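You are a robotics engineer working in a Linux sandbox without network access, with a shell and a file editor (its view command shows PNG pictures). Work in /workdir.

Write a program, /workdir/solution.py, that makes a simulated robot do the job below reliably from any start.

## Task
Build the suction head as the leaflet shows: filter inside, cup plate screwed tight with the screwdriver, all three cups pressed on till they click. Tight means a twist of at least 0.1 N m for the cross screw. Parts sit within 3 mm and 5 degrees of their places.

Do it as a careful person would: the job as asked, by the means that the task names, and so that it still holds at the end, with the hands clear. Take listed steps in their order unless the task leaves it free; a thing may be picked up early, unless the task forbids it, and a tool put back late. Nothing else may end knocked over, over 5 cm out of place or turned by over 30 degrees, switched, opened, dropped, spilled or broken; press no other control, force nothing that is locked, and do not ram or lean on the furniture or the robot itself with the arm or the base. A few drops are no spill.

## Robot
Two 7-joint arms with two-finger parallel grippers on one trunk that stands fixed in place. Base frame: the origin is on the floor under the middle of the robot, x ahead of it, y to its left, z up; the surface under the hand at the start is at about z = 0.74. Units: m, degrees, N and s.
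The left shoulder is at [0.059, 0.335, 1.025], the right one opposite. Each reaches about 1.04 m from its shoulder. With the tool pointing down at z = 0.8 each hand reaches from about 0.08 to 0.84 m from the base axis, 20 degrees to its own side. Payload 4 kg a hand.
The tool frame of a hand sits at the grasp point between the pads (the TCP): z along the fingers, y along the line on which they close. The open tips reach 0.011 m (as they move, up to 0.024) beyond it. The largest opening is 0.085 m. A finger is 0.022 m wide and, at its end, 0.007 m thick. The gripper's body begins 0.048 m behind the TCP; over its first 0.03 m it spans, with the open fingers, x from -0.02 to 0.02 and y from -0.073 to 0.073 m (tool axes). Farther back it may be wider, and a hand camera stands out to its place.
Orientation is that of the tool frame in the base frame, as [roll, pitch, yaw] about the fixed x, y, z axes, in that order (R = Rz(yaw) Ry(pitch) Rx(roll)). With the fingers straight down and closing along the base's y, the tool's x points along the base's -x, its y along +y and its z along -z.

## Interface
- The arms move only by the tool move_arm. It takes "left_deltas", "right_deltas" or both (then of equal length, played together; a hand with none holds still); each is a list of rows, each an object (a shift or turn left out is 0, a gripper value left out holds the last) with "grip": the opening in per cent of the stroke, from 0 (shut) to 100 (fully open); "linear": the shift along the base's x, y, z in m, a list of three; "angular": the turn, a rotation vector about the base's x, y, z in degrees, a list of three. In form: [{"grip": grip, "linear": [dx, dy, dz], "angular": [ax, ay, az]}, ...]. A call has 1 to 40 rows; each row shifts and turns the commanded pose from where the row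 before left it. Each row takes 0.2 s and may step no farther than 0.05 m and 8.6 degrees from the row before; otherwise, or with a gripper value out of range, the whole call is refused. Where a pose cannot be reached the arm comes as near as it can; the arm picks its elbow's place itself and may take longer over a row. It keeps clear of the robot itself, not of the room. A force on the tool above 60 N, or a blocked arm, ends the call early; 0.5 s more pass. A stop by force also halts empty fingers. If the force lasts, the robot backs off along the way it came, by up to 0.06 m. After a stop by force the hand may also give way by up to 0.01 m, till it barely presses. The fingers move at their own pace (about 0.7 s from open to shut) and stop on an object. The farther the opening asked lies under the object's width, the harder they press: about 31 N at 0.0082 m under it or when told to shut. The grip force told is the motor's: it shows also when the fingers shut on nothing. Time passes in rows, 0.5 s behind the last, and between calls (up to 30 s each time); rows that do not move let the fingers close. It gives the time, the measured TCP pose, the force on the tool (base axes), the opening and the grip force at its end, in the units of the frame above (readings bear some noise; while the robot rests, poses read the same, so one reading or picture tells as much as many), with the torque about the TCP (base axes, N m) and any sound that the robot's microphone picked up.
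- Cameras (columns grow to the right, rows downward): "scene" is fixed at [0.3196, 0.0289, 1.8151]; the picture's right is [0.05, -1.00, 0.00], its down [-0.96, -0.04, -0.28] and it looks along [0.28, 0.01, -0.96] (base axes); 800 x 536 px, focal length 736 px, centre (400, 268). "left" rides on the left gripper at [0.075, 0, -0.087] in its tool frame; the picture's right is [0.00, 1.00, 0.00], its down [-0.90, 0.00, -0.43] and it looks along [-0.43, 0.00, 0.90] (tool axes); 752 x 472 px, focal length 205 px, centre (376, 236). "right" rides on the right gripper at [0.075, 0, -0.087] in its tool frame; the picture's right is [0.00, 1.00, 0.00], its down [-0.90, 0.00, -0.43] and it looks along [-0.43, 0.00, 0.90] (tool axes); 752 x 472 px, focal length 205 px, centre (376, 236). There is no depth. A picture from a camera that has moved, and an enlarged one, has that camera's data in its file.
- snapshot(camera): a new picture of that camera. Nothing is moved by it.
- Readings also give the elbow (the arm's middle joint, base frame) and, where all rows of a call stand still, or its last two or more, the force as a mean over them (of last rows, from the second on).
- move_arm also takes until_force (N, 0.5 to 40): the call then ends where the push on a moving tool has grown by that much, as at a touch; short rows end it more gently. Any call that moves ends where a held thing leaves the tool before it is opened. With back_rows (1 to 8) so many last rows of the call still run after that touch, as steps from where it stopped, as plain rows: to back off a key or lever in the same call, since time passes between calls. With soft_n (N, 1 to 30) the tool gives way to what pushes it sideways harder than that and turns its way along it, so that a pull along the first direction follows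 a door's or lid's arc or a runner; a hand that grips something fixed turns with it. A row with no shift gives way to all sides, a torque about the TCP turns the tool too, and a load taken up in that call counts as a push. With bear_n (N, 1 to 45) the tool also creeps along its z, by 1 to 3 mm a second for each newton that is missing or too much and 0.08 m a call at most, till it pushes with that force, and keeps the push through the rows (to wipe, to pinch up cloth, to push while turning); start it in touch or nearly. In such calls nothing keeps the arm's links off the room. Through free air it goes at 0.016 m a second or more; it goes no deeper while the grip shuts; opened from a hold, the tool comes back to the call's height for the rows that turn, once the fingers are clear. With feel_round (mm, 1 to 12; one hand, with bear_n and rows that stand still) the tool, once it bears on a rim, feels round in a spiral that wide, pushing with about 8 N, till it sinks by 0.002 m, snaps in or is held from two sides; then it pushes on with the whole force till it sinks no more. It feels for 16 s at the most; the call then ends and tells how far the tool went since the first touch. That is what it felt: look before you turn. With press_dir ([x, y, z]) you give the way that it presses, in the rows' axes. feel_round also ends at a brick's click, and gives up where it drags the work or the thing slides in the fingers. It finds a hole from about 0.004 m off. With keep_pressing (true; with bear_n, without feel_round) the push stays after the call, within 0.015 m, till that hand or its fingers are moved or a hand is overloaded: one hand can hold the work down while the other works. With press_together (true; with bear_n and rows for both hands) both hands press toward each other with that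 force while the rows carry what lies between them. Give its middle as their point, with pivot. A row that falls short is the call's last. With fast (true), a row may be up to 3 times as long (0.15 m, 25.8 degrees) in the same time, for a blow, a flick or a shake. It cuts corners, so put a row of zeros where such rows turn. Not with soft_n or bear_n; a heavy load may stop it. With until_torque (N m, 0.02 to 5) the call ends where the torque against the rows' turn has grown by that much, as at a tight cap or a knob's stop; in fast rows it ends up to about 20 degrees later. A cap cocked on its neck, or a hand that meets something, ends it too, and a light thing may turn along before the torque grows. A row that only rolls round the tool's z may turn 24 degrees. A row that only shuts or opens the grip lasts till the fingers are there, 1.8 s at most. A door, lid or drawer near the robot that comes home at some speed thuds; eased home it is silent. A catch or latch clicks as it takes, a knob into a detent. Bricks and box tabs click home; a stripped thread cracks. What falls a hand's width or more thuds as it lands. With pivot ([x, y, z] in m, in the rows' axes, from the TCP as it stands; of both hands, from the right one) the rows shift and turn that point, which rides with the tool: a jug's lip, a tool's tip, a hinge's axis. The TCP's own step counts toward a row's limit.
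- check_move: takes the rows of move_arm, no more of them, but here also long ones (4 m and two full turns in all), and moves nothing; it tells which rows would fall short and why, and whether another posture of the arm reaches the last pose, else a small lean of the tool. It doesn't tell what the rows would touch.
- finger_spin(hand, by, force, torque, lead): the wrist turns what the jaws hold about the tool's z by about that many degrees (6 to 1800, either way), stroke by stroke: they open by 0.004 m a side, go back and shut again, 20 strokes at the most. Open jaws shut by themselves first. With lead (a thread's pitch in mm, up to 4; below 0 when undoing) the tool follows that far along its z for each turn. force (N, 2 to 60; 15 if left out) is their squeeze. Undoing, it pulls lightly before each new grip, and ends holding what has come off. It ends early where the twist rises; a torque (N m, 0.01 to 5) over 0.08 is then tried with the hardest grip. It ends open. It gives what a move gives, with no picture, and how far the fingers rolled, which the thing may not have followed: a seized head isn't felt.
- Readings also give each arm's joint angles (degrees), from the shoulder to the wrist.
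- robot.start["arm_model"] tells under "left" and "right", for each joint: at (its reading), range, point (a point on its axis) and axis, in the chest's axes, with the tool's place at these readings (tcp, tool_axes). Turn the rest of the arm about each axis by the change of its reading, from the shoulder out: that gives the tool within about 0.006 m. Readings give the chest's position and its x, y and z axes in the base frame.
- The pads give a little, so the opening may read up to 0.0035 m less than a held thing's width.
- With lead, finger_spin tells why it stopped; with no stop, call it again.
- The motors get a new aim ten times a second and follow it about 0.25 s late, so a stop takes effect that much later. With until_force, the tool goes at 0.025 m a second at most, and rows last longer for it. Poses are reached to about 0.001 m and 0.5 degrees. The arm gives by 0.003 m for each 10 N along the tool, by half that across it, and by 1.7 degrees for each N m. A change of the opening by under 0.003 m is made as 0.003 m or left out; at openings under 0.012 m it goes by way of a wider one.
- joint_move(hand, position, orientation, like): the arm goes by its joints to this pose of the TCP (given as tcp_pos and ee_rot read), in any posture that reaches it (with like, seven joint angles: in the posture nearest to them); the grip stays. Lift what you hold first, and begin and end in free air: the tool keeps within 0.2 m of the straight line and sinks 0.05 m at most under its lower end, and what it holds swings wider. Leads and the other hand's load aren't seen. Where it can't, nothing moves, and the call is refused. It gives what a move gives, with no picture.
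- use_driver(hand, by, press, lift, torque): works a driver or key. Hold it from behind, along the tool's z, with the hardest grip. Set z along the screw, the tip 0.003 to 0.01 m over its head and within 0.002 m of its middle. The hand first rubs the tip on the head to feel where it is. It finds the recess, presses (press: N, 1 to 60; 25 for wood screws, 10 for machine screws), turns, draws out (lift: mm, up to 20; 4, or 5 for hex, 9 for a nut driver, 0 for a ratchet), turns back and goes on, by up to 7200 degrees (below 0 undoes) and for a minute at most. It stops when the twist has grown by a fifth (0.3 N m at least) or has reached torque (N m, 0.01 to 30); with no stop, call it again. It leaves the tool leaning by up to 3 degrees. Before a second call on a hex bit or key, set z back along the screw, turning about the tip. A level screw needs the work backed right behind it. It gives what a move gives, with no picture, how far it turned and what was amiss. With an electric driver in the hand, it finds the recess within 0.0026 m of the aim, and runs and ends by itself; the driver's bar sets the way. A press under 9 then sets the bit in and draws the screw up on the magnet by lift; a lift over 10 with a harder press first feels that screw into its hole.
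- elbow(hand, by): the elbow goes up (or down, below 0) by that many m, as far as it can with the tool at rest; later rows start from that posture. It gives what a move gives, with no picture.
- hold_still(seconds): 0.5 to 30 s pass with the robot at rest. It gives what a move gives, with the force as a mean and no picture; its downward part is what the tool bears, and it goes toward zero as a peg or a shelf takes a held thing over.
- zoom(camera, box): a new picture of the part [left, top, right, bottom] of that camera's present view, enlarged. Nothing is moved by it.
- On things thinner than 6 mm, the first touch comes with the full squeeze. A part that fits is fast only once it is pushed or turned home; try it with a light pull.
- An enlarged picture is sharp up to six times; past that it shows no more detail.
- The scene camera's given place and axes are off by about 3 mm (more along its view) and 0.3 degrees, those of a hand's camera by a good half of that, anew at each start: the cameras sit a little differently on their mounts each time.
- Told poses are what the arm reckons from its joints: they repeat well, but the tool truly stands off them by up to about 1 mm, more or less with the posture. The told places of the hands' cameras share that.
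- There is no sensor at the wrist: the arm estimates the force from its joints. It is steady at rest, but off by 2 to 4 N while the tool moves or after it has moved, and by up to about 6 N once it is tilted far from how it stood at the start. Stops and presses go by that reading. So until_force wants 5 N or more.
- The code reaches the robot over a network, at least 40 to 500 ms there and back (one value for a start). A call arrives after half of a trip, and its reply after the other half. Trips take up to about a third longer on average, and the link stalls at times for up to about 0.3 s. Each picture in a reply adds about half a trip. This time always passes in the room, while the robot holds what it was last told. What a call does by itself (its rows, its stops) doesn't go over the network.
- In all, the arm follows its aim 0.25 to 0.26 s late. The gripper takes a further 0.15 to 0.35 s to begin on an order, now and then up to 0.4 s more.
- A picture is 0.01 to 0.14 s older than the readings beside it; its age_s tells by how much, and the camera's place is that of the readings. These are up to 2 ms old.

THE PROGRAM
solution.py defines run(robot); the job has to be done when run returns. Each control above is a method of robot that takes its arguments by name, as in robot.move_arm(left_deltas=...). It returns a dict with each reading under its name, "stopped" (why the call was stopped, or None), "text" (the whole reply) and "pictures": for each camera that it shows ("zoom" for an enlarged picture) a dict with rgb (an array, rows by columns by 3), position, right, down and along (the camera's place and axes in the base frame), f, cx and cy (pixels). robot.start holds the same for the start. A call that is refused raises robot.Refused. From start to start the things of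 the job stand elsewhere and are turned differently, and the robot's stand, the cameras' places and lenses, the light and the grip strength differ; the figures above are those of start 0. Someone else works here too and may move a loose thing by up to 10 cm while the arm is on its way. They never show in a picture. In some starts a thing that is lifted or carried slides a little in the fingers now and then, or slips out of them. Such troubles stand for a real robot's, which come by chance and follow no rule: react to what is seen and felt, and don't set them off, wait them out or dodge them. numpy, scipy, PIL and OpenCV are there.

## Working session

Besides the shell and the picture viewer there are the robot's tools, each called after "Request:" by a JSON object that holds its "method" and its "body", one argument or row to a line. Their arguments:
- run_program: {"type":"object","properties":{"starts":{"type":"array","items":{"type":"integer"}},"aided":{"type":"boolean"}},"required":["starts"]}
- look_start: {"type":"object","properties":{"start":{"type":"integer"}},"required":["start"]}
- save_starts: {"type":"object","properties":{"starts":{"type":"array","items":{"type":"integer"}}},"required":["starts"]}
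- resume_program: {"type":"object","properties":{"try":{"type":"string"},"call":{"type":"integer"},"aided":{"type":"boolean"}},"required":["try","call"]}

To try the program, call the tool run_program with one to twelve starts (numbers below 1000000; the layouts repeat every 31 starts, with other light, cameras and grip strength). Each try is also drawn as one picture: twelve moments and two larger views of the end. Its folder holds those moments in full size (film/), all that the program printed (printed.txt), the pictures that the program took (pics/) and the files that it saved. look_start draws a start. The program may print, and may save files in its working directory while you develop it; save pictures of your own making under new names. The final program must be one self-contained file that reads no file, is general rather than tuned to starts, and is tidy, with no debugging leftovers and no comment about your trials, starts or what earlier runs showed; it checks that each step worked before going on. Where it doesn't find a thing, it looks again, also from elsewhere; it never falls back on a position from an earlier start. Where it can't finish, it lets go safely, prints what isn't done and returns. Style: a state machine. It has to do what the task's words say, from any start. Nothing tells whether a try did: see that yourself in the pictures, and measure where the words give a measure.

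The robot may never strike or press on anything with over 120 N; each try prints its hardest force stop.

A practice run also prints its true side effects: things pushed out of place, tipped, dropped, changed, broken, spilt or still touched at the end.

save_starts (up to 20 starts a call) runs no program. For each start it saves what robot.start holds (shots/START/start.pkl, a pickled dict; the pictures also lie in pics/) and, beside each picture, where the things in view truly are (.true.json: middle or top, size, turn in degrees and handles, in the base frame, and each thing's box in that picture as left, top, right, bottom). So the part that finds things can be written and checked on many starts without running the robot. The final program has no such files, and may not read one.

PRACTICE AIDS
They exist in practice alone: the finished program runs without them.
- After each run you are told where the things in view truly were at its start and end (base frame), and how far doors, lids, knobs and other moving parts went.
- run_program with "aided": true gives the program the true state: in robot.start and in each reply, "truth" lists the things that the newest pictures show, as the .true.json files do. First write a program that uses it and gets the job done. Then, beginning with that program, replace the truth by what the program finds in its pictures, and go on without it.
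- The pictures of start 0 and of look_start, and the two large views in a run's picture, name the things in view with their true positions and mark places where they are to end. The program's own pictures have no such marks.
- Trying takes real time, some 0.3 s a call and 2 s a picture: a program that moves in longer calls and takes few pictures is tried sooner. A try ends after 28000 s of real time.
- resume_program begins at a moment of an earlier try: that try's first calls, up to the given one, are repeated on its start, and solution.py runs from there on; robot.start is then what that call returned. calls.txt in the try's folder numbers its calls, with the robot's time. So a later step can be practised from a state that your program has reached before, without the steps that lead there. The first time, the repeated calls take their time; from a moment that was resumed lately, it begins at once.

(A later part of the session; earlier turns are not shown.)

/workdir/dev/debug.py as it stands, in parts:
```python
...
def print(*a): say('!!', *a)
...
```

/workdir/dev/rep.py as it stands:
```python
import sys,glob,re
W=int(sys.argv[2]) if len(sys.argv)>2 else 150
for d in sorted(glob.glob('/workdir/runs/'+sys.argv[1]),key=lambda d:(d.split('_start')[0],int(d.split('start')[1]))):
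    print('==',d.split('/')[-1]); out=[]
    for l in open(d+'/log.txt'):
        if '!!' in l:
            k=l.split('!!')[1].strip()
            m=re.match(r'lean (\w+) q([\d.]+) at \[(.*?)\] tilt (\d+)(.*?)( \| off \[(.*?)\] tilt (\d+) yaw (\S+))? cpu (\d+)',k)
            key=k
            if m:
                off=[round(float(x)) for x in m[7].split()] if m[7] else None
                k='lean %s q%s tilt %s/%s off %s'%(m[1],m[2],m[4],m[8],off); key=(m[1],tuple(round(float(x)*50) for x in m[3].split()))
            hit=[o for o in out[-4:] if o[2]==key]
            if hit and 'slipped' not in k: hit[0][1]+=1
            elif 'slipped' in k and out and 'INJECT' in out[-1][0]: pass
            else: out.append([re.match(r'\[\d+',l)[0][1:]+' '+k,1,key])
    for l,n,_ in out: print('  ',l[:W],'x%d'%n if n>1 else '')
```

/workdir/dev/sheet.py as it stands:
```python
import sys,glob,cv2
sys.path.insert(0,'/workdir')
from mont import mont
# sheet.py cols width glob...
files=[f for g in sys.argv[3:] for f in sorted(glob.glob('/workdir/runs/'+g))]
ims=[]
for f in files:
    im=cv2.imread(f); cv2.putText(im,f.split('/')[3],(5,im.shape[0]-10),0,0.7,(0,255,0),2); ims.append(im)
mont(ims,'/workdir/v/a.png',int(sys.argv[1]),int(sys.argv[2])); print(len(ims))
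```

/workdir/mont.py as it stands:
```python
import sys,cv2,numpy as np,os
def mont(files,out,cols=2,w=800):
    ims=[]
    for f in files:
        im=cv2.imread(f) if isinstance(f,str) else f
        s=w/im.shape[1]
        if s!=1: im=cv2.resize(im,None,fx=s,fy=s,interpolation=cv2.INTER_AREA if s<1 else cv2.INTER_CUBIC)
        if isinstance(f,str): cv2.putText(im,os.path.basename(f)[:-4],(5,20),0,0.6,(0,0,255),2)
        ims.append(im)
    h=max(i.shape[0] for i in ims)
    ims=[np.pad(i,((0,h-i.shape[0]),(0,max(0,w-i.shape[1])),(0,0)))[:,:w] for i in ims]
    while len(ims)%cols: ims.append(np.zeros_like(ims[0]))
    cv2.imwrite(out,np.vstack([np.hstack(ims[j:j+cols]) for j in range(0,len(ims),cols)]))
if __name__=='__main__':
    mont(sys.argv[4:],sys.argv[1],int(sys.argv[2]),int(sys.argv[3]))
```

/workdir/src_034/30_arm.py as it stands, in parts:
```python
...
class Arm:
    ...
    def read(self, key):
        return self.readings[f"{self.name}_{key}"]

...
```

Request:
{"method": "run_program", "body": {
  "starts": [9,10,11,12,13,14,15,16,17,18,19,20],
  "aided": true
}}

```text
start 9: the program ran to its end; ended at 1520 s after 817 calls; force stops 0; side effects: none; picture: runs/034_start9/film.png
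truly, at the start (base frame, m): air filter middle [0.478, 0.146, 0.759], turned -89.0 degrees; cup plate middle [0.641, 0.266, 0.755], turned 142.0 degrees; cross screw middle [0.483, 0.03, 0.744], turned -11.0 degrees; cross screw middle [0.649, -0.061, 0.744], turned -74.0 degrees; suction cup middle [0.639, -0.114, 0.77], turned 58.0 degrees; suction cup middle [0.704, -0.033, 0.758], turned -18.0 degrees; suction cup middle [0.721, -0.155, 0.758], turned -84.0 degrees; cross screwdriver middle [0.387, -0.095, 0.755], turned -123.0 degrees
truly, at the end (base frame, m): air filter middle [0.6, 0.041, 0.81], turned -145.0 degrees; cup plate middle [0.585, 0.041, 0.83], turned -91.0 degrees; cross screw middle [0.6, 0.075, 0.818], turned 74.0 degrees; cross screw middle [0.6, 0.005, 0.818], turned -117.0 degrees; suction cup middle [0.542, 0.042, 0.846], turned -15.0 degrees; suction cup middle [0.63, 0.091, 0.846], turned -109.0 degrees; suction cup middle [0.628, -0.01, 0.846], turned -152.0 degrees

start 10: the program ran to its end; ended at 1844 s after 933 calls; force stops 0; side effects: none; picture: runs/034_start10/film.png
truly, at the start (base frame, m): air filter middle [0.653, 0.126, 0.759], turned -38.0 degrees; cup plate middle [0.578, 0.273, 0.755], turned 20.0 degrees; cross screw middle [0.771, -0.168, 0.744], turned 13.0 degrees; cross screw middle [0.786, -0.237, 0.744], turned -36.0 degrees; suction cup middle [0.603, -0.037, 0.758], turned -30.0 degrees; suction cup middle [0.651, -0.312, 0.758], turned 115.0 degrees; suction cup middle [0.709, -0.073, 0.758], turned 133.0 degrees; cross screwdriver middle [0.467, -0.088, 0.755], turned -110.0 degrees
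truly, at the end (base frame, m): air filter middle [0.65, 0.04, 0.81], turned 67.0 degrees; cup plate middle [0.635, 0.04, 0.83], turned -90.0 degrees; cross screw middle [0.65, 0.005, 0.818], turned -79.0 degrees; cross screw middle [0.65, 0.075, 0.818], turned 119.0 degrees; suction cup middle [0.592, 0.04, 0.846], turned 125.0 degrees; suction cup middle [0.679, -0.01, 0.847], turned 2.0 degrees; suction cup middle [0.679, 0.09, 0.846], turned 36.0 degrees

start 11: the program ran to its end; ended at 1911 s after 978 calls; force stops 0; side effects: none; picture: runs/034_start11/film.png
truly, at the start (base frame, m): air filter middle [0.511, 0.042, 0.759], turned -17.0 degrees; cup plate middle [0.585, 0.333, 0.755], turned -112.0 degrees; cross screw middle [0.684, -0.294, 0.744], turned 154.0 degrees; cross screw middle [0.763, 0.098, 0.744], turned -57.0 degrees; suction cup middle [0.74, 0.182, 0.758], turned 56.0 degrees; suction cup middle [0.567, 0.185, 0.756], turned -2.0 degrees; suction cup middle [0.58, -0.065, 0.758], turned -89.0 degrees; cross screwdriver middle [0.466, -0.14, 0.755], turned -112.0 degrees
truly, at the end (base frame, m): air filter middle [0.6, 0.091, 0.81], turned 119.0 degrees; cup plate middle [0.585, 0.09, 0.83], turned -90.0 degrees; cross screw middle [0.6, 0.055, 0.818], turned -84.0 degrees; cross screw middle [0.6, 0.125, 0.818], turned -172.0 degrees; suction cup middle [0.629, 0.04, 0.846], turned 167.0 degrees; suction cup middle [0.542, 0.09, 0.846], turned -79.0 degrees; suction cup middle [0.629, 0.14, 0.846], turned -13.0 degrees

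start 12: the program ran to its end; ended at 1741 s after 852 calls; force stops 0; side effects: none; picture: runs/034_start12/film.png
truly, at the start (base frame, m): air filter middle [0.657, 0.205, 0.759], turned -154.0 degrees; cup plate middle [0.675, 0.402, 0.755], turned -58.0 degrees; cross screw middle [0.629, -0.285, 0.744], turned -104.0 degrees; cross screw middle [0.654, -0.019, 0.744], turned -27.0 degrees; suction cup middle [0.749, -0.006, 0.758], turned -155.0 degrees; suction cup middle [0.701, 0.072, 0.758], turned 134.0 degrees; suction cup middle [0.567, -0.171, 0.758], turned 101.0 degrees; cross screwdriver middle [0.402, -0.06, 0.755], turned -57.0 degrees; leaflet middle [0.896, 0.07, 0.873], turned -89.0 degrees
truly, at the end (base frame, m): air filter middle [0.6, 0.091, 0.81], turned -56.0 degrees; cup plate middle [0.585, 0.091, 0.83], turned -90.0 degrees; cross screw middle [0.6, 0.055, 0.818], turned -87.0 degrees; cross screw middle [0.6, 0.125, 0.818], turned 117.0 degrees; suction cup middle [0.629, 0.141, 0.846], turned 144.0 degrees; suction cup middle [0.629, 0.04, 0.846], turned 51.0 degrees; suction cup middle [0.542, 0.09, 0.846], turned 8.0 degrees

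start 13: the program ran to its end; ended at 1613 s after 867 calls; force stops 0; side effects: none; picture: runs/034_start13/film.png
truly, at the start (base frame, m): air filter middle [0.538, 0.141, 0.759], turned 57.0 degrees; cup plate middle [0.727, 0.461, 0.755], turned -16.0 degrees; cross screw middle [0.742, 0.052, 0.744], turned -111.0 degrees; cross screw middle [0.627, 0.015, 0.744], turned 96.0 degrees; suction cup middle [0.702, 0.233, 0.758], turned 125.0 degrees; suction cup middle [0.76, 0.098, 0.758], turned -95.0 degrees; suction cup middle [0.664, -0.082, 0.77], turned -144.0 degrees; cross screwdriver middle [0.518, -0.1, 0.755], turned -87.0 degrees
truly, at the end (base frame, m): air filter middle [0.651, 0.14, 0.81], turned -168.0 degrees; cup plate middle [0.635, 0.14, 0.83], turned -90.0 degrees; cross screw middle [0.65, 0.175, 0.818], turned 6.0 degrees; cross screw middle [0.65, 0.105, 0.818], turned -102.0 degrees; suction cup middle [0.679, 0.191, 0.846], turned -9.0 degrees; suction cup middle [0.679, 0.09, 0.846], turned -87.0 degrees; suction cup middle [0.592, 0.14, 0.846], turned 125.0 degrees

start 14: the program ran to its end; ended at 2029 s after 910 calls; force stops 0; side effects: none; picture: runs/034_start14/film.png
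truly, at the start (base frame, m): air filter middle [0.71, 0.251, 0.759], turned 130.0 degrees; cup plate middle [0.519, 0.444, 0.755], turned 173.0 degrees; cross screw middle [0.557, 0.03, 0.744], turned -74.0 degrees; cross screw middle [0.511, 0.251, 0.744], turned -146.0 degrees; suction cup middle [0.691, 0.053, 0.758], turned 111.0 degrees; suction cup middle [0.591, -0.17, 0.758], turned 48.0 degrees; suction cup middle [0.47, 0.075, 0.758], turned -115.0 degrees; cross screwdriver middle [0.436, -0.105, 0.755], turned -82.0 degrees
truly, at the end (base frame, m): air filter middle [0.6, 0.141, 0.81], turned -163.0 degrees; cup plate middle [0.585, 0.14, 0.83], turned -90.0 degrees; cross screw middle [0.6, 0.105, 0.818], turned -149.0 degrees; cross screw middle [0.6, 0.175, 0.818], turned 124.0 degrees; suction cup middle [0.629, 0.191, 0.846], turned -145.0 degrees; suction cup middle [0.542, 0.14, 0.846], turned 56.0 degrees; suction cup middle [0.629, 0.09, 0.846], turned -24.0 degrees

start 15: the program ran to its end; ended at 2175 s after 935 calls; force stops 0; side effects: none; picture: runs/034_start15/film.png
truly, at the start (base frame, m): air filter middle [0.564, 0.124, 0.759], turned -11.0 degrees; cup plate middle [0.558, 0.292, 0.755], turned 120.0 degrees; cross screw middle [0.706, 0.167, 0.744], turned -72.0 degrees; cross screw middle [0.657, 0.147, 0.744], turned -81.0 degrees; suction cup middle [0.529, -0.051, 0.758], turned 58.0 degrees; suction cup middle [0.767, -0.268, 0.756], turned -88.0 degrees; suction cup middle [0.609, -0.153, 0.756], turned -98.0 degrees; cross screwdriver middle [0.531, -0.22, 0.755], turned -74.0 degrees
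truly, at the end (base frame, m): air filter middle [0.65, 0.041, 0.81], turned 78.0 degrees; cup plate middle [0.635, 0.041, 0.83], turned -91.0 degrees; cross screw middle [0.65, 0.075, 0.818], turned 83.0 degrees; cross screw middle [0.65, 0.005, 0.818], turned -140.0 degrees; suction cup middle [0.592, 0.041, 0.846], turned -14.0 degrees; suction cup middle [0.68, 0.09, 0.846], turned -145.0 degrees; suction cup middle [0.678, -0.01, 0.846], turned 109.0 degrees

start 16: the program ran to its end; ended at 1891 s after 1156 calls; force stops 0; side effects: none; picture: runs/034_start16/film.png
truly, at the start (base frame, m): air filter middle [0.601, 0.235, 0.759], turned 120.0 degrees; cup plate middle [0.529, 0.364, 0.755], turned -164.0 degrees; cross screw middle [0.714, -0.273, 0.744], turned -9.0 degrees; cross screw middle [0.431, 0.12, 0.744], turned 174.0 degrees; suction cup middle [0.534, 0.219, 0.758], turned 59.0 degrees; suction cup middle [0.744, -0.136, 0.758], turned 115.0 degrees; suction cup middle [0.614, -0.001, 0.758], turned -170.0 degrees; leaflet middle [0.861, 0.217, 0.873], turned -93.0 degrees
truly, at the end (base frame, m): air filter middle [0.6, 0.09, 0.81], turned -102.0 degrees; cup plate middle [0.585, 0.09, 0.83], turned -89.0 degrees; cross screw middle [0.6, 0.125, 0.824], turned 73.0 degrees; cross screw middle [0.6, 0.055, 0.824], turned -124.0 degrees; suction cup middle [0.534, 0.219, 0.758], turned 59.0 degrees; suction cup middle [0.744, -0.136, 0.758], turned 115.0 degrees; suction cup middle [0.431, 0.0, 0.758], turned -75.0 degrees

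start 17: the program ran to its end; ended at 1858 s after 930 calls; force stops 0; side effects: none; picture: runs/034_start17/film.png
truly, at the start (base frame, m): air filter middle [0.694, 0.109, 0.759], turned -130.0 degrees; cup plate middle [0.721, 0.413, 0.755], turned 39.0 degrees; cross screw middle [0.656, 0.207, 0.744], turned 128.0 degrees; cross screw middle [0.662, -0.266, 0.744], turned -127.0 degrees; suction cup middle [0.728, 0.002, 0.758], turned -112.0 degrees; suction cup middle [0.567, 0.003, 0.758], turned 127.0 degrees; suction cup middle [0.682, -0.122, 0.77], turned -105.0 degrees; cross screwdriver middle [0.474, -0.157, 0.755], turned -120.0 degrees
truly, at the end (base frame, m): air filter middle [0.6, 0.09, 0.81], turned 20.0 degrees; cup plate middle [0.585, 0.09, 0.83], turned -90.0 degrees; cross screw middle [0.6, 0.125, 0.818], turned 85.0 degrees; cross screw middle [0.6, 0.055, 0.818], turned -99.0 degrees; suction cup middle [0.629, 0.14, 0.846], turned 146.0 degrees; suction cup middle [0.541, 0.089, 0.846], turned -48.0 degrees; suction cup middle [0.629, 0.04, 0.846], turned -39.0 degrees

start 18: the program ran to its end; ended at 1833 s after 840 calls; force stops 0; side effects: none; picture: runs/034_start18/film.png
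truly, at the start (base frame, m): air filter middle [0.703, -0.003, 0.759], turned -68.0 degrees; cup plate middle [0.56, 0.329, 0.755], turned 105.0 degrees; cross screw middle [0.463, -0.205, 0.744], turned -132.0 degrees; cross screw middle [0.798, -0.186, 0.744], turned -44.0 degrees; suction cup middle [0.73, 0.163, 0.758], turned 129.0 degrees; suction cup middle [0.724, -0.094, 0.758], turned 65.0 degrees; suction cup middle [0.597, -0.11, 0.77], turned 50.0 degrees; cross screwdriver middle [0.396, -0.035, 0.755], turned -73.0 degrees
truly, at the end (base frame, m): air filter middle [0.6, 0.089, 0.81], turned -145.0 degrees; cup plate middle [0.585, 0.09, 0.83], turned -90.0 degrees; cross screw middle [0.6, 0.125, 0.818], turned 94.0 degrees; cross screw middle [0.6, 0.055, 0.818], turned -94.0 degrees; suction cup middle [0.629, 0.14, 0.846], turned -118.0 degrees; suction cup middle [0.629, 0.04, 0.846], turned -52.0 degrees; suction cup middle [0.542, 0.09, 0.846], turned 1.0 degrees

start 19: the program ran to its end; ended at 6919 s after 4539 calls; force stops 0; side effects: none; picture: runs/034_start19/film.png
truly, at the start (base frame, m): air filter middle [0.566, 0.301, 0.759], turned 124.0 degrees; cup plate middle [0.439, 0.336, 0.755], turned 165.0 degrees; cross screw middle [0.716, 0.046, 0.744], turned -25.0 degrees; cross screw middle [0.502, 0.204, 0.744], turned 116.0 degrees; suction cup middle [0.698, 0.287, 0.758], turned -128.0 degrees; suction cup middle [0.641, -0.029, 0.77], turned 100.0 degrees; suction cup middle [0.665, -0.185, 0.758], turned 33.0 degrees; cross screwdriver middle [0.401, 0.064, 0.755], turned -104.0 degrees
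truly, at the end (base frame, m): cup plate middle [0.585, 0.191, 0.83], turned -91.0 degrees; cross screw middle [0.6, 0.225, 0.818], turned 114.0 degrees; cross screw middle [0.6, 0.155, 0.818], turned -114.0 degrees; suction cup middle [0.628, 0.14, 0.846], turned -124.0 degrees; suction cup middle [0.63, 0.24, 0.846], turned -140.0 degrees; suction cup middle [0.542, 0.191, 0.846], turned -43.0 degrees; short divider middle [0.515, -0.885, 0.769], turned -90.0 degrees

start 20: the program ran to its end; ended at 1592 s after 845 calls; force stops 0; side effects: none; picture: runs/034_start20/film.png
truly, at the start (base frame, m): air filter middle [0.737, 0.277, 0.759], turned -175.0 degrees; cup plate middle [0.71, 0.393, 0.755], turned -93.0 degrees; cross screw middle [0.736, 0.053, 0.744], turned 104.0 degrees; cross screw middle [0.768, 0.132, 0.744], turned 97.0 degrees; suction cup middle [0.684, -0.046, 0.77], turned -178.0 degrees; suction cup middle [0.777, -0.184, 0.758], turned 172.0 degrees; suction cup middle [0.555, 0.018, 0.758], turned -109.0 degrees; cross screwdriver middle [0.505, -0.16, 0.755], turned -90.0 degrees
truly, at the end (base frame, m): air filter middle [0.65, 0.09, 0.81], turned -83.0 degrees; cup plate middle [0.635, 0.09, 0.83], turned -91.0 degrees; cross screw middle [0.65, 0.055, 0.818], turned -126.0 degrees; cross screw middle [0.65, 0.125, 0.818], turned 123.0 degrees; suction cup middle [0.592, 0.091, 0.846], turned 138.0 degrees; suction cup middle [0.679, 0.04, 0.846], turned 143.0 degrees; suction cup middle [0.68, 0.14, 0.846], turned 0.0 degrees
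```

```bash
cd /workdir; python3 dev/rep.py '034*' 170 | head -120
```

```text
== 034_start9
   63 insert_filter: the filter is not where it was 
   85 lean filter q0.64 tilt 1/0 off [-1, 0, 1] 
   817 The suction head is built. 
== 034_start10
   353 take_driver: the screwdriver slipped out of the right hand 
   358 LANDED [] 
   358 recover: the right hand was stopped: stopped in row 1 (right hand): the held thing left the tool; the commanded pose is now the measured one 
   375 lean screwdriver q0.52 tilt 87/0 off [0, 0, 0] 
   933 The suction head is built. 
== 034_start11
   221 stand_screw: the fingers did not close on the screw 
   250 lean screw q0.53 tilt 78/78 off [-1, 0, 0] x2
   270 stand_screw: the screw slipped out of the left hand 
   277 LANDED [([-0.0, -0.036, 0.009], 0), ([0.16, -0.001, -0.071], 78)] 
   325 stand_screw: the screw slipped out of the left hand 
   332 LANDED [([-0.0, -0.036, 0.009], 0), ([-0.139, -0.076, -0.071], 78)] 
   354 lean screw q0.53 tilt 78/78 off [1, 1, 0] 
   978 The suction head is built. 
== 034_start12
   294 take_driver: the screwdriver slipped out of the right hand 
   301 LANDED [] 
   316 lean screwdriver q0.56 tilt 87/22 off [0, 1, 0] 
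   737 press_cup: the cup is not where it was 
   759 lean cup q0.76 tilt 1/0 off [-1, 1, 0] 
   852 The suction head is built. 
== 034_start13
   867 The suction head is built. 
== 034_start14
   120 seat_plate: the plate slipped out of the left hand 
   124 LANDED [([-0.067, 0.304, -0.06], 0)] 
   124 recover: the left hand was stopped: stopped in row 2 (left hand): the held thing left the tool; the commanded pose is now the measured one 
   142 lean plate q0.77 tilt 0/0 off [0, 0, 1] 
   333 take_driver: the screwdriver slipped out of the right hand 
   340 LANDED [] x2
   355 lean screwdriver q0.53 tilt 87/0 off [-2, 1, 0] x2
   371 take_driver: the screwdriver slipped out of the right hand 
   803 press_cup: the fingers did not close on the cup 
   825 lean cup q0.68 tilt 80/81 off [0, 0, 0] 
   910 The suction head is built. 
== 034_start15
   858 press_cup: the cup does not go in 
   888 lean cup q0.61 tilt 66/67 off [0, 0, 1] 
   935 The suction head is built. 
== 034_start16
   162 seat_plate: the plate slipped out of the left hand 
   169 LANDED [([-0.071, 0.274, -0.06], 0)] 
   185 lean plate q0.78 tilt 0/0 off [0, 0, 2] 
   358 seat_plate: the plate does not go in 
   388 lean plate q0.63 tilt 1/0 off [-1, 0, 2] 
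   648 take_driver: there is no way to take the screwdriver x24
   665 lean screwdriver q0.48 tilt 87/0 off [-1, 0, 0] x23
   1156 Not done: 3 x cup not in place. 
   1156 Not done: 2 x screw not tight. 
== 034_start17
   205 seat_plate: the plate slipped out of the left hand 
   212 LANDED [([0.116, 0.3, -0.06], 0)] 
   228 lean plate q0.79 tilt 0/0 off [0, 1, 0] 
   930 The suction head is built. 
== 034_start18
   111 seat_plate: the plate is not where it was 
   133 lean plate q0.82 tilt 0/0 off [-1, 1, 1] 
   840 The suction head is built. 
== 034_start19
   148 stand_screw: the screw is not where it was 
   243 lean screw q0.18 tilt 78/78 off [-80, -112, 0] 
   256 lean screw q0.24 tilt 106/78 off [-104, -151, 9] x2
   326 lean screw q0.34 tilt 153/78 off [99, -46, 87] 
   339 lean screw q0.22 tilt 78/78 off [-118, -204, 0] 
   352 lean screw q0.19 tilt 78/78 off [-84, -118, 0] 
   398 lean screw q0.28 tilt 91/78 off [65, 28, 11] 
   876 stand_screw: no screw is to be seen 
   904 lean screw q0.40 tilt 78/78 off [0, 0, 0] 
   910 stand_screw: the screw is not where it was 
   976 lean screw q0.26 tilt 97/0 off [188, -62, -74] 
   989 lean screw q0.29 tilt 87/0 off [187, -75, -73] 
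   1034 lean screw q0.23 tilt 103/78 off [-73, -93, 6] 
   1047 lean screw q0.24 tilt 106/78 off [-71, -84, 6] 
   1060 lean screw q0.25 tilt 57/78 off [-104, -151, 8] 
   1073 lean screw q0.18 tilt 78/78 off [-83, -118, 0] x2
   1086 lean screw q0.23 tilt 94/78 off [-117, -203, 1] x2
   1148 lean screw q0.35 tilt 156/0 off [0, -68, 8] 
   1221 lean screw q0.11 tilt 40/0 off [253, 292, -70] 
   1252 stand_screw: no screw is to be seen 
   1280 lean screw q0.38 tilt 122/78 off [-1, -1, 6] 
   1286 stand_screw: the screw is not where it was 
   1354 lean screw q0.29 tilt 90/0 off [188, -74, -74] 
   1398 lean screw q0.25 tilt 103/78 off [-71, -86, 7] 
   1411 lean screw q0.14 tilt 72/78 off [-79, -106, 10] x2
   1424 lean screw q0.24 tilt 104/78 off [-104, -151, 10] x2
   1484 lean screw q0.36 tilt 156/0 off [1, -68, 7] 
   1525 lean screw q0.03 tilt 135/78 off [-205, -593, -6] 
   1540 lean screw q0.20 tilt 98/78 off [-109, -169, 4] 
   1588 lean screw q0.10 tilt 65/0 off [264, 294, -68] 
   1601 lean screw q0.28 tilt 78/0 off [182, -148, -80] 
   1648 lean screw q0.30 tilt 78/0 off [176, -225, -80] 
   1661 lean screw q0.28 tilt 20/78 off [-127, -232, -3] 
   1661 stand_screw: no screw is to be seen 
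   1689 lean screw q0.38 tilt 78/78 off [0, 0, 0] 
   1696 stand_screw: the screw is not where it was x2
   1765 lean screw q0.26 tilt 123/0 off [174, -233, -71] 
   1780 lean screw q0.28 tilt 88/0 off [188, -75, -73] 
   1818 lean screw q0.24 tilt 124/78 off [-125, -229, 6] 
   1892 lean screw q0.28 tilt 91/0 off [188, -74, -74] 
   1905 lean screw q0.26 tilt 110/0 off [192, -13, -74] 
   1947 lean screw q0.16 tilt 85/78 off [-83, -117, 10] 
   1962 lean screw q0.03 tilt 159/78 off [-296, 266, -12] 
   1975 lean screw q0.29 tilt 78/0 off [9, -53, 25] 
   1988 lean screw q0.26 tilt 51/78 off [-104, -151, 8] 
   2078 lean screw q0.28 tilt 76/0 off [182, -149, -70] 
   2107 stand_screw: no screw is to be seen 
   2135 lean screw q0.40 tilt 78/78 off [0, 0, 0] 
   2142 stand_screw: the screw is not where it was 
   2207 lean screw q0.27 tilt 89/0 off [188, -68, -73] 
   2250 lean screw q0.24 tilt 58/78 off [-104, -151, 8] 
   2263 lean screw q0.17 tilt 78/78 off [-80, -112, 0] x2
   2289 lean screw q0.25 tilt 102/78 off [-71, -83, 6] 
   2302 lean screw q0.21 tilt 99/78 off [-108, -164, 4] 
   2364 lean screw q0.35 tilt 158/0 off [1, -67, 8] 
   2377 lean screw q0.25 tilt 55/78 off [-104, -151, 9] 
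```

```bash
cd /workdir && grep -v check_move runs/034_start16/log.txt | cut -c1-190 | sed -n '/STATE seat_plate/,/^\[700/p' | head -150
```

```text
[138 191s] STATE seat_plate
[145 200s]   see(hand) plate q0.75 at [0.5292 0.3649 0.755 ] tilt 0 yaw -163.7 | off [0.2 0.9 0. ] tilt 0 yaw -164.0
[145 200s]  grasp plate left [0.5332 0.351  0.7737] yaw 90 lean 0@-180 open 0.058 cost -2.2
[158 220s]   closed 0.042 off [-0.2 -0.6  0.6] q [-25.9, 49.4, -37.7, 99.8, 41.0, 45.1, 57.7]
[162 225s]    stop: stopped in row 9 (left hand): the held thing left the tool; the commanded pose is now the measured one
[162 225s] !! seat_plate: the plate slipped out of the left hand
[169 230s] !! LANDED [([-0.071, 0.274, -0.06], 0)]
[169 230s] STATE seat_plate
[172 230s]   see(scene) plate q0.74 at [0.529  0.3648 0.755 ] tilt 0 yaw -166.9 | off [0.  0.8 0. ] tilt 0 yaw -167.0
[185 249s]   !! lean plate q0.78 at [0.5287 0.3639 0.7573] tilt 0 yaw -166.8 | off [-0.3 -0.1  2.3] tilt 0 yaw -167.0 cpu 20
[190 274s]   see(hand) plate q0.76 at [0.5286 0.3633 0.7573] tilt 0 yaw -166.8 | off [-0.4 -0.7  2.3] tilt 0 yaw -167.0
[190 274s]  grasp plate left [0.5318 0.3491 0.776 ] yaw -75 lean 0@-115 open 0.058 cost -0.2
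[203 294s]   closed 0.042 off [-0.3  0.5  0.7] q [4.6, 42.2, 11.0, 101.2, -12.2, 37.6, -92.0]
[210 312s]   load plate q0.50 at [0.584  0.0897 0.87  ] tilt 5 yaw -90.4 | off [ 0.  -0.3  8. ] tilt 0 yaw -91.0 moved [ 1.7 -0.2 -6.3] [ 0.2 -5.  -0.2] open 0.042
[210 312s]  set_in [0.6014 0.0905 0.8428] yaw 1 lean 5@-0 q [0.1, 57.8, -57.4, 66.6, 46.7, 77.8, 126.4]
[216 321s]    poke True [-0.  -0.   9.2] [3.1, -0.3, -2.1]
[223 330s]    poke True [-0.3  0.7  9.4] [4.7, -3.0, -0.3]
[231 341s]    poke True [-0.1  0.3  9.3] [0.9, -0.5, -1.3]
[239 352s]    poke True [-0.2 -0.3  9.3] [0.1, 3.2, 0.2]
[247 362s]    poke True [ 0.4  0.4 15.3] [-1.7, 0.8, -3.2]
[255 372s]    poke True [ 1.  -0.5 16.6] [1.2, 0.3, -2.9]
[263 382s]    poke True [ 0.5 -0.4 16. ] [-0.1, -0.2, -2.2]
[271 392s]    poke True [-1.5  0.9 13. ] [1.7, -1.1, -1.0]
[279 402s]    poke True [-1.1 -0.2 13.3] [1.3, -0.4, -2.4]
[287 412s]    poke True [ 0.2  1.2 14.6] [-3.6, -2.7, -0.9]
[295 422s]    poke True [ 0.1 -1.4 15.2] [-1.0, 0.6, -2.0]
[303 432s]    poke True [ 0.8  0.7 15.2] [-4.7, -0.5, -2.2]
[311 442s]    poke True [ 1.8 -0.9 16.3] [-5.0, 1.1, -1.0]
[319 452s]    poke True [-0.9  0.3 12. ] [2.4, 0.5, -0.3]
[324 459s]    poke True [-1.5  1.2 13.1] [0.9, -3.4, -1.2]
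[332 469s]    poke True [-1.  -1.9 14.9] [-0.3, 0.8, -1.0]
[340 479s]    poke True [ 0.6  1.5 15.2] [-0.9, -2.5, -1.6]
[348 489s]    poke True [ 0.9 -1.3 15.6] [-3.4, 3.1, -0.4]
[356 499s]    poke True [ 2.2 -0.4 16.7] [-4.7, 0.0, -0.4]
[358 501s] !! seat_plate: the plate does not go in
[369 525s]  put down [ 0.3411 -0.1607  0.8268] yaw 2 lean 5@2
[370 525s] STATE seat_plate
[375 530s]   see(scene) plate q0.79 at [ 0.3242 -0.1613  0.755 ] tilt 0 yaw -90.8 | off [-0.8 -0.3  0. ] tilt 0 yaw -91.0
[388 549s]   !! lean plate q0.63 at [ 0.3242 -0.161   0.7573] tilt 1 yaw -90.9 | off [-0.8 -0.   2.3] tilt 0 yaw -91.0 cpu 17
[395 578s]   see(hand) plate q0.65 at [ 0.325  -0.1598  0.755 ] tilt 0 yaw -90.7 | off [-0.   1.2  0. ] tilt 0 yaw -91.0
[395 578s]  grasp plate left [ 0.3395 -0.16    0.7737] yaw 90 lean 0@-180 open 0.058 cost -3.0
[408 597s]   closed 0.042 off [ 0.4 -0.3 -0. ] q [42.2, 56.7, -34.7, 78.7, 34.9, 55.5, 5.4]
[415 613s]   load plate q0.57 at [0.5852 0.0894 0.8654] tilt 0 yaw -90.7 | off [0.2 0.4 1.4] tilt 0 yaw -91.0 moved [ 0.8 -0.2 -0.5] [-0.3 -0.3 -0.1] open 0.042
[415 613s]  set_in [0.5995 0.0903 0.8478] yaw 90 lean 0@98 q [5.9, 52.4, -40.3, 65.9, 32.3, 72.6, 45.9]
[421 622s]    poke True [0.1 0.5 7.5] [-0.7, 0.1, -2.8]
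[429 633s]    poke True [-0.6  0.4  8. ] [1.0, -0.2, -1.6]
[437 644s]    poke True [-0.2  1.2  5.1] [2.6, 0.7, -3.8]
[445 655s]    poke True [-0.7 -1.6  9.6] [1.3, 0.0, -0.3]
[453 666s]    poke True [0.5 0.7 1.1] [-0.2, 0.3, -1.3]
[457 672s] STATE seat_plate
[460 676s]   fit in confirm q0.73 moved [0.5 0.3 0. ] [0. 0. 0.] to [0.6002 0.0905 0.815 ]
[460 676s] STATE stand_screw
[464 682s]   fit in confirm q0.33 moved [ 3.9 -3.2  0. ] [0. 0. 0.] to [0.604 0.122 0.815]
[464 682s]   fit in confirm q0.34 moved [4.5 3.2 0. ] [0. 0. 0.] to [0.6038 0.0584 0.815 ]
[472 696s]   see(hand) screw q0.55 at [0.4298 0.1192 0.7443] tilt 78 | off [-1.2 -0.8  0.3] tilt 78 yaw 174.0
[472 696s]  grasp screw right [0.4394 0.1292 0.765 ] yaw -134 lean 0@-180 open 0.018 cost 3.0
[487 718s]   closed 0.0104 off [0.4 0.4 0.3] q [35.9, 59.4, -30.4, 71.2, 31.4, 57.4, -24.7]
[493 730s]   load screw q0.37 at [0.599  0.0553 0.842 ] tilt 1 | off [-0.  -0.7 -1. ] tilt 1 yaw -120.0 moved [-0.1 -0.2  0. ] [ 0.5 -0.   0.8] open 0.0104
[493 730s]   fit in bring q0.62 moved [ 0.  -1.8  0. ] [0. 0. 0.] to [0.5993 0.0535 0.817 ]
[493 730s]  set_in [0.5946 0.037  0.8446] yaw -105 lean 78@-106 q [-30.1, 98.5, -79.1, 100.3, 60.7, 4.0, 40.0]
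[499 738s]    poke False [ 0.4  0.3 -4. ] [2.8, 2.2, -0.4]
[503 744s] STATE stand_screw
[509 754s]   fit in confirm q0.33 moved [ 3.6 -3.6  0. ] [0. 0. 0.] to [0.6036 0.1216 0.815 ]
[509 754s]   fit in confirm q0.71 moved [-0.6 -0.   0. ] [0. 0. 0.] to [0.5987 0.0552 0.815 ]
[517 767s]   see(hand) screw q0.53 at [ 0.7142 -0.2742  0.7443] tilt 78 | off [ 0.2 -1.2  0.3] tilt 78 yaw -9.0
[525 780s]   see(hand) screw q0.54 at [ 0.7127 -0.2747  0.7443] tilt 78 | off [-1.3 -1.7  0.3] tilt 78 yaw -9.0
[525 780s]  grasp screw right [ 0.7098 -0.277   0.765 ] yaw -141 lean 0@-180 open 0.018 cost -2.9
[537 799s]   closed 0.0107 off [-0.4  0.5  0.1] q [-14.1, 73.5, -57.2, 54.1, 56.5, 75.0, 8.6]
[547 823s]  put down [0.4336 0.1175 0.8145] yaw -30 lean 0@-48
[552 828s]   see(scene) screw q0.55 at [0.4269 0.1226 0.7443] tilt 78 | off [-1.1  1.6  0.3] tilt 78 yaw 101.0
[556 835s]   see(hand) screw q0.59 at [0.4292 0.1211 0.7443] tilt 78 | off [1.2 0.1 0.3] tilt 78 yaw 101.0
[556 835s]  grasp screw right [0.4325 0.1195 0.765 ] yaw -26 lean 0@-180 open 0.018 cost -2.9
[571 857s]   closed 0.0104 off [-0.1 -0.   0.6] q [22.4, 73.8, -69.3, 74.0, 68.6, 75.7, 63.2]
[580 873s]  put down [0.3434 0.1579 0.8155] yaw -30 lean 0@123
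[585 877s]   see(scene) screw q0.22 at [0.5191 0.2132 0.7443] tilt 78 | off [180.1  52.2   0.3] tilt 78 yaw 99.0
[586 877s]   see(scene) screw q0.15 at [ 0.4147 -0.0097  0.7443] tilt 78 | off [  75.7 -170.7    0.3] tilt 78 yaw 99.0
[587 877s]   see(scene) screw q0.32 at [0.5812 0.099  0.8493] tilt 78 | off [-18.8  44.   25.3] tilt 0 yaw -124.0
[590 877s]   see(scene) screw q0.14 at [ 0.5749 -0.1905  0.7563] tilt 78 | off [ -25.1 -245.5  -67.7] tilt 0 yaw -124.0
[591 877s]   see(scene) screw q0.12 at [ 0.6191 -0.2214  0.7563] tilt 78 | off [  19.1 -276.4  -67.7] tilt 0 yaw -124.0
[592 877s]   see(scene) screw q0.14 at [ 0.6182 -0.2049  0.7563] tilt 78 | off [  18.2 -259.9  -67.7] tilt 0 yaw -124.0
[593 877s]   see(scene) screw q0.20 at [ 0.6139 -0.0714  0.7563] tilt 78 | off [  13.9 -126.4  -67.7] tilt 0 yaw -124.0
[594 877s]   see(scene) screw q0.21 at [ 0.5068 -0.1301  0.7443] tilt 78 | off [ -93.2 -185.1  -79.7] tilt 0 yaw -124.0
[596 877s]   see(scene) screw q0.11 at [ 0.574  -0.1356  0.7563] tilt 78 | off [ -26.  -190.6  -67.7] tilt 0 yaw -124.0
[597 877s]   see(scene) screw q0.08 at [ 0.5712 -0.1072  0.7563] tilt 78 | off [ -28.8 -162.2  -67.7] tilt 0 yaw -124.0
[599 877s]   see(scene) screw q0.25 at [ 1.018  -0.0159  0.7443] tilt 78 | off [418.  -70.9 -79.7] tilt 0 yaw -124.0
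[600 877s]   see(scene) screw q0.25 at [ 1.0147 -0.0057  0.7443] tilt 78 | off [414.7 -60.7 -79.7] tilt 0 yaw -124.0
[602 877s]   see(scene) screw q0.53 at [0.3377 0.1633 0.7443] tilt 78 | off [-1.3  2.3  0.3] tilt 78 yaw 99.0
[607 893s]   see(hand) screw q0.53 at [0.3382 0.1616 0.7443] tilt 78 | off [-0.8  0.6  0.3] tilt 78 yaw 99.0
[607 893s]  grasp screw left [0.3525 0.1532 0.7658] yaw 149 lean 10@-31 open 0.018 cost 3.5
[622 914s]   closed 0.0104 off [-0.2  0.7  1.2] q [29.2, 38.2, -2.2, 116.5, 2.0, 35.2, -1.9]
[628 926s]   load screw q0.61 at [0.6006 0.1248 0.8427] tilt 1 | off [-0.4  0.8 -0.3] tilt 1 yaw 74.0 moved [0.2 0.1 0.3] [ 0.7  0.2 -1.8] open 0.0104
[628 926s]   fit in bring q0.63 moved [-0.4  0.8  0. ] [0. 0. 0.] to [0.5996 0.126  0.817 ]
[628 926s]  set_in [0.6    0.1441 0.846 ] yaw 87 lean 68@89 q [-34.1, 71.2, -46.0, 82.3, -29.6, 53.8, 121.0]
[634 935s]    poke False [ 0.1  0.2 -2.7] [-0.4, -0.6, 1.1]
[638 941s] STATE stand_screw
[642 948s]   fit in confirm q0.67 moved [-1.2  0.1  0. ] [0. 0. 0.] to [0.5989 0.1254 0.815 ]
[642 948s]   fit in confirm q0.71 moved [-0.4 -0.3  0. ] [0. 0. 0.] to [0.5989 0.0549 0.815 ]
[642 948s] STATE take_driver
[648 953s] !! take_driver: there is no way to take the screwdriver
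[650 953s] STATE take_driver
[652 953s]   see(scene) screwdriver q0.55 at [ 0.5665 -0.1884  0.7548] tilt 87
[665 974s]   !! lean screwdriver q0.48 at [ 0.5672 -0.1875  0.7548] tilt 87 | off [-0.8 -0.5 -0.2] tilt 0 yaw -55.0 cpu 17
[670 995s] !! take_driver: there is no way to take the screwdriver
[672 995s] STATE take_driver
[674 995s]   see(scene) screwdriver q0.54 at [ 0.5664 -0.1884  0.7548] tilt 87
[687 1015s]   !! lean screwdriver q0.46 at [ 0.5675 -0.1877  0.7548] tilt 87 | off [-0.5 -0.7 -0.2] tilt 0 yaw -55.0 cpu 15
[692 1034s] !! take_driver: there is no way to take the screwdriver
[694 1034s] STATE take_driver
[696 1034s]   see(scene) screwdriver q0.55 at [ 0.5664 -0.1884  0.7548] tilt 87
[709 1054s]   !! lean screwdriver q0.48 at [ 0.5674 -0.1876  0.7548] tilt 87 | off [-0.6 -0.6 -0.2] tilt 0 yaw -55.0 cpu 15
[714 1073s] !! take_driver: there is no way to take the screwdriver
[716 1073s] STATE take_driver
[718 1073s]   see(scene) screwdriver q0.54 at [ 0.5664 -0.1884  0.7548] tilt 87
[731 1094s]   !! lean screwdriver q0.48 at [ 0.5673 -0.1875  0.7548] tilt 87 | off [-0.7 -0.5 -0.2] tilt 0 yaw -55.0 cpu 16
[736 1113s] !! take_driver: there is no way to take the screwdriver
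[738 1113s] STATE take_driver
[740 1113s]   see(scene) screwdriver q0.54 at [ 0.5665 -0.1884  0.7548] tilt 87
[753 1134s]   !! lean screwdriver q0.48 at [ 0.5673 -0.1874  0.7548] tilt 87 | off [-0.7 -0.4 -0.2] tilt 0 yaw -55.0 cpu 16
[758 1153s] !! take_driver: there is no way to take the screwdriver
[760 1153s] STATE take_driver
[762 1153s]   see(scene) screwdriver q0.55 at [ 0.5664 -0.1884  0.7548] tilt 87
[775 1174s]   !! lean screwdriver q0.45 at [ 0.5675 -0.1876  0.7548] tilt 87 | off [-0.5 -0.6 -0.2] tilt 0 yaw -55.0 cpu 15
[780 1192s] !! take_driver: there is no way to take the screwdriver
[782 1192s] STATE take_driver
[784 1192s]   see(scene) screwdriver q0.54 at [ 0.5665 -0.1884  0.7548] tilt 87
[797 1213s]   !! lean screwdriver q0.47 at [ 0.5673 -0.1876  0.7548] tilt 87 | off [-0.7 -0.6 -0.2] tilt 0 yaw -55.0 cpu 15
[802 1231s] !! take_driver: there is no way to take the screwdriver
[804 1231s] STATE take_driver
[806 1231s]   see(scene) screwdriver q0.54 at [ 0.5665 -0.1884  0.7548] tilt 87
[819 1252s]   !! lean screwdriver q0.46 at [ 0.5675 -0.1876  0.7548] tilt 87 | off [-0.5 -0.6 -0.2] tilt 0 yaw -55.0 cpu 15
[824 1270s] !! take_driver: there is no way to take the screwdriver
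[826 1270s] STATE take_driver
[828 1270s]   see(scene) screwdriver q0.55 at [ 0.5664 -0.1884  0.7548] tilt 87
[841 1291s]   !! lean screwdriver q0.47 at [ 0.5673 -0.1874  0.7548] tilt 87 | off [-0.7 -0.4 -0.2] tilt 0 yaw -55.0 cpu 15
[846 1309s] !! take_driver: there is no way to take the screwdriver
[848 1309s] STATE take_driver
[850 1309s]   see(scene) screwdriver q0.54 at [ 0.5665 -0.1884  0.7548] tilt 87
[863 1329s]   !! lean screwdriver q0.46 at [ 0.5674 -0.1875  0.7548] tilt 87 | off [-0.6 -0.5 -0.2] tilt 0 yaw -55.0 cpu 15
[868 1348s] !! take_driver: there is no way to take the screwdriver
[870 1348s] STATE take_driver
[872 1348s]   see(scene) screwdriver q0.54 at [ 0.5665 -0.1884  0.7548] tilt 87
[885 1368s]   !! lean screwdriver q0.47 at [ 0.5673 -0.1876  0.7548] tilt 87 | off [-0.7 -0.6 -0.2] tilt 0 yaw -55.0 cpu 16
[890 1388s] !! take_driver: there is no way to take the screwdriver
[892 1388s] STATE take_driver
[894 1388s]   see(scene) screwdriver q0.55 at [ 0.5665 -0.1884  0.7548] tilt 87
[907 1408s]   !! lean screwdriver q0.49 at [ 0.5673 -0.1876  0.7548] tilt 87 | off [-0.7 -0.6 -0.2] tilt 0 yaw -55.0 cpu 17
[912 1429s] !! take_driver: there is no way to take the screwdriver
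[914 1429s] STATE take_driver
[916 1429s]   see(scene) screwdriver q0.54 at [ 0.5664 -0.1884  0.7548] tilt 87
[929 1450s]   !! lean screwdriver q0.47 at [ 0.5672 -0.1876  0.7548] tilt 87 | off [-0.8 -0.6 -0.2] tilt 0 yaw -55.0 cpu 18
```

View /workdir/runs/034_start16/film.png

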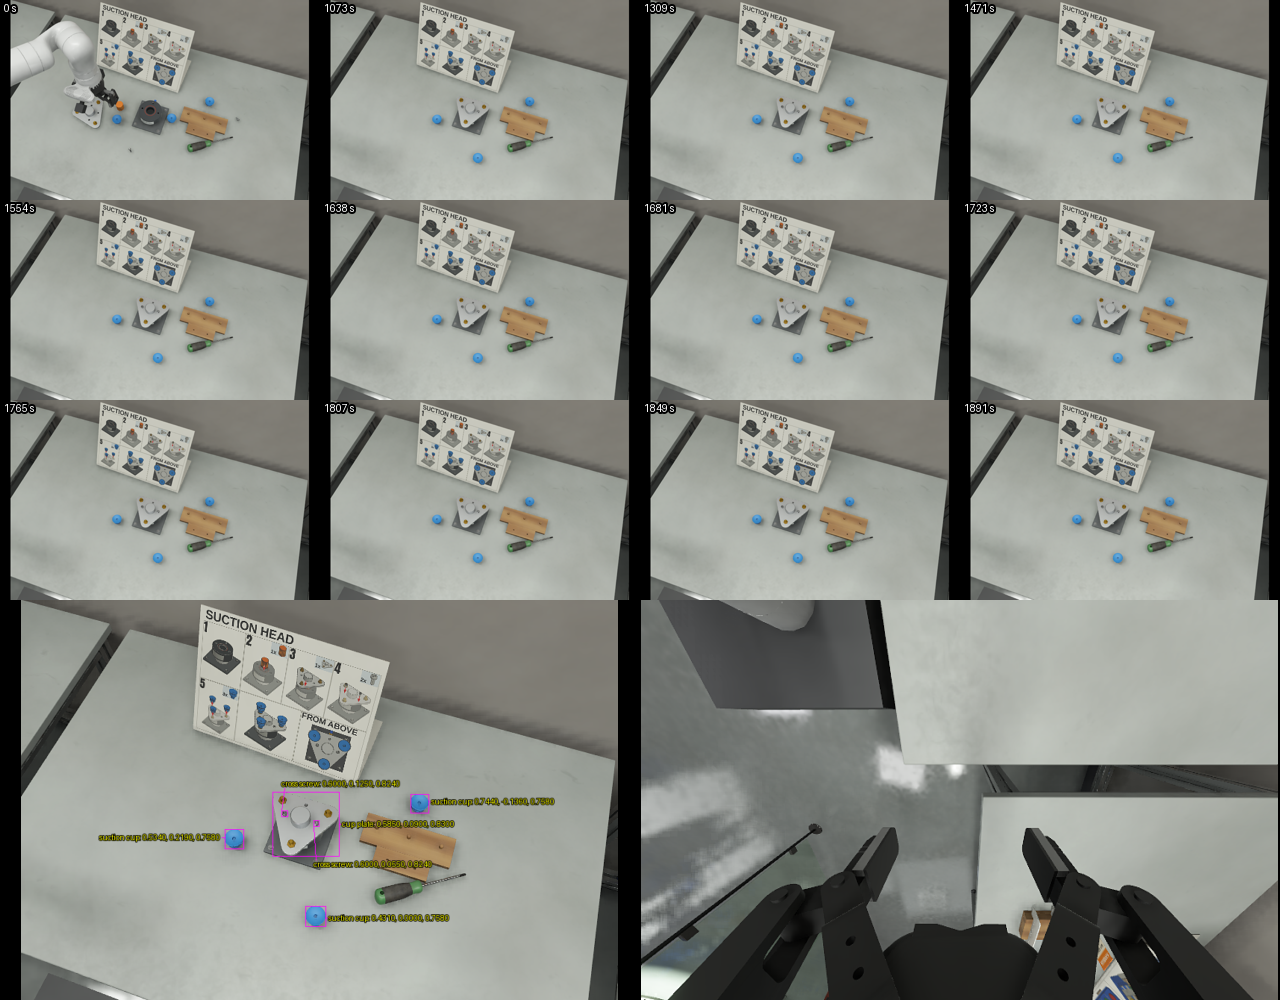

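```bash
cd /workdir && python3 dev/sheet.py 3 660 '034_start16/dbg/*load_plate*.jpg' '034_start14/dbg/*load_plate*.jpg' '034_start17/dbg/*load_plate*.jpg' '034_start18/dbg/*load_plate*.jpg' '034_start9/dbg/*load_plate*.jpg'; python3 - <<'E'
import glob,re
for f in sorted(glob.glob('runs/0[23][0-9]*/log.txt'))[-36:]:
    L=open(f).read().split('\n'); st=None; out=[]
    for i,l in enumerate(L):
        if 'STATE' in l: st=l.split()[-1]
        if st=='seat_plate' and 'load plate' in l:
            pk=[]
            for x in L[i+1:]:
                if 'STATE' in x: break
                if 'poke' in x: pk.append(re.search(r'poke \w+ \[(.*?)\]',x)[1].split()[2])
            print(f.split('/')[1], re.search(r'q[\d.]+',l)[0], l.split('|')[-1][:95], re.search(r'yaw \S+',L[i+1])[0] if 'set_in' in L[i+1] else '', len(pk), pk[:5])
E
```

```text
6
029_start2 q0.69  off [ 0.1  0.5 -0.5] tilt 1 yaw -90.0 moved [-1.7 -0.3  0. ] [-0.2  0.7 -0.1] open 0.0416 yaw 129 1 ['-0.1']
029_start4 q0.60  off [ 1.2 -0.8  0.1] tilt 0 yaw -90.0 moved [-0.3  0.7 -0.6] [-0.4  2.3 -0.4] open 0.042 yaw -108 1 ['0.6']
029_start5 q0.56  off [0.7 0.8 1.8] tilt 0 yaw -91.0 moved [ 0.8 -0.   1.6] [ 0.7 -0.7  0.9] open 0.0417 yaw 99 8 ['2.7', '2.6', '2.6', '2.8', '2.6']
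029_start6 q0.76  off [1.  0.2 0.7] tilt 0 yaw -91.0 moved [ 0.1 -0.1 -0.6] [-0.1 -0.3  0.2] open 0.042 yaw 153 1 ['0.5']
029_start7 q0.68  off [0.9 0.5 1.4] tilt 0 yaw -90.0 moved [ 0.1 -0.3 -1.3] [ 0.  -0.9  0.7] open 0.042 yaw 134 1 ['1.5']
029_start8 q0.59  off [ 0.  -0.   0.4] tilt 0 yaw -86.0 moved [1.1 0.4 1.1] [-0.1  1.5 -3.6] open 0.0411 yaw 102 1 ['0.8']
030_start13 q0.55  off [ 0.1 -0.3  1.8] tilt 0 yaw -90.0 moved [-0.2 -0.1 -1.3] [-0.4 -0.1  0.1] open 0.0419 yaw 60 1 ['1.3']
030_start5 q0.57 [286 403s]   load plate q0.57 at [0.5842 0.191  0.8655] tilt 0 yaw -90.6 moved [ 0.5 -0.2 -0.6] yaw 90 1 ['0.4']
030_start6 q0.78  off [ 0.2 -0.2  0.7] tilt 0 yaw -90.0 moved [ 0.8  0.1 -0.6] [ 0.2 -0.3  0.3] open 0.042 yaw 164 1 ['0.7']
030_start8 q0.59  off [0.1 0.1 1. ] tilt 0 yaw -86.0 moved [-0.3  0.4  1.9] [-0.3  1.9 -3.9] open 0.0411 yaw 101 1 ['1.']
030_start9 q0.69  off [ 0.2 -0.6  1.1] tilt 0 yaw -91.0 moved [ 0.4  0.1 -0.7] [ 0.2  0.  -0.2] open 0.0416 yaw -129 1 ['1.1']
031_start12 q0.69  off [0.7 0.4 0.1] tilt 0 yaw -90.0 moved [-0.3  0.3 -0.5] [ 0.2  0.4 -0.4] open 0.0422 yaw -124 1 ['0.3']
031_start15 q0.70  off [ 1.5 -0.6  1.3] tilt 1 yaw -90.0 moved [ 0.2  0.6 -0.2] [-1.2 -0.3 -0.4] open 0.0421 yaw -156 1 ['1.8']
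031_start16 q0.66  off [ 0.2 -0.3  2.2] tilt 0 yaw -91.0 moved [0.1 0.3 1.2] [ 0.6  0.3 -0.4] open 0.0415 yaw -119 1 ['2.1']
031_start9 q0.70  off [-0.7 -0.7  0.7] tilt 0 yaw -91.0 moved [ 0.2  0.1 -1. ] [ 0.  -0.6 -0.3] open 0.0416 yaw -144 1 ['0.5']
034_start10 q0.56  off [0.9 0.8 0.8] tilt 0 yaw -90.0 moved [ 0.7 -0.  -0.2] [-0.1  0.3  0.3] open 0.042 yaw 24 1 ['0.6']
034_start11 q0.64  off [1.2 0.8 0.5] tilt 0 yaw -91.0 moved [ 0.3 -0.8 -0.4] [-0.3 -0.2  0.6] open 0.0418 yaw 112 1 ['0.3']
034_start12 q0.57  off [0.1 0.7 0.3] tilt 1 yaw -90.0 moved [-0.1  0.  -0.2] [-0.6  0.1 -0.1] open 0.0422 yaw 58 1 ['0.8']
034_start13 q0.53  off [ 0.9 -0.1  0.6] tilt 0 yaw -90.0 moved [ 0.7 -0.3 -0.5] [0.  0.2 0.1] open 0.0419 yaw 30 1 ['1.2']
034_start14 q0.54  off [-0.2 -0.3  1.1] tilt 0 yaw -90.0 moved [ 0.2 -0.   0.4] [-0.3 -0.2  0.1] open 0.042 yaw 24 1 ['0.8']
034_start15 q0.65  off [ 1.3 -0.5  1.6] tilt 0 yaw -90.0 moved [-0.3  1.1 -1.2] [ 0.1  0.4 -0.4] open 0.0421 yaw -121 1 ['1.6']
034_start16 q0.50  off [ 0.  -0.3  8. ] tilt 0 yaw -91.0 moved [ 1.7 -0.2 -6.3] [ 0.2 -5.  -0.2] open 0.042 yaw 1 19 ['9.2', '9.4', '9.3', '9.3', '15.3']
034_start16 q0.57  off [0.2 0.4 1.4] tilt 0 yaw -91.0 moved [ 0.8 -0.2 -0.5] [-0.3 -0.3 -0.1] open 0.042 yaw 90 5 ['7.5', '8.', '5.1', '9.6', '1.1']
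034_start17 q0.71  off [ 1.2  0.6 -0.1] tilt 1 yaw -90.0 moved [ 0.5 -0.6 -0.4] [-0.1 -0.  -0.2] open 0.0421 yaw 147 1 ['0.1']
034_start18 q0.54  off [ 0.4 -0.1  1.1] tilt 0 yaw -90.0 moved [-0.4 -0.2  0.1] [-0.4 -0.2  0.1] open 0.042 yaw 64 1 ['0.7']
034_start19 q0.71  off [-0.2  0.   0.5] tilt 1 yaw -90.0 moved [ 0.8 -0.3  0.1] [-0.6 -0.6 -0.7] open 0.042 yaw -166 1 ['0.8']
034_start20 q0.57  off [-0.7  0.1  0.6] tilt 0 yaw -90.0 moved [-0.5  0.5 -0.4] [-0.8 -0.1  0. ] open 0.042 yaw 92 1 ['1.1']
034_start9 q0.70  off [-1.  -0.2  0.2] tilt 0 yaw -91.0 moved [ 0.3  0.1 -0.5] [-0.  -0.6 -0.3] open 0.0416 yaw -143 1 ['0.5']
```

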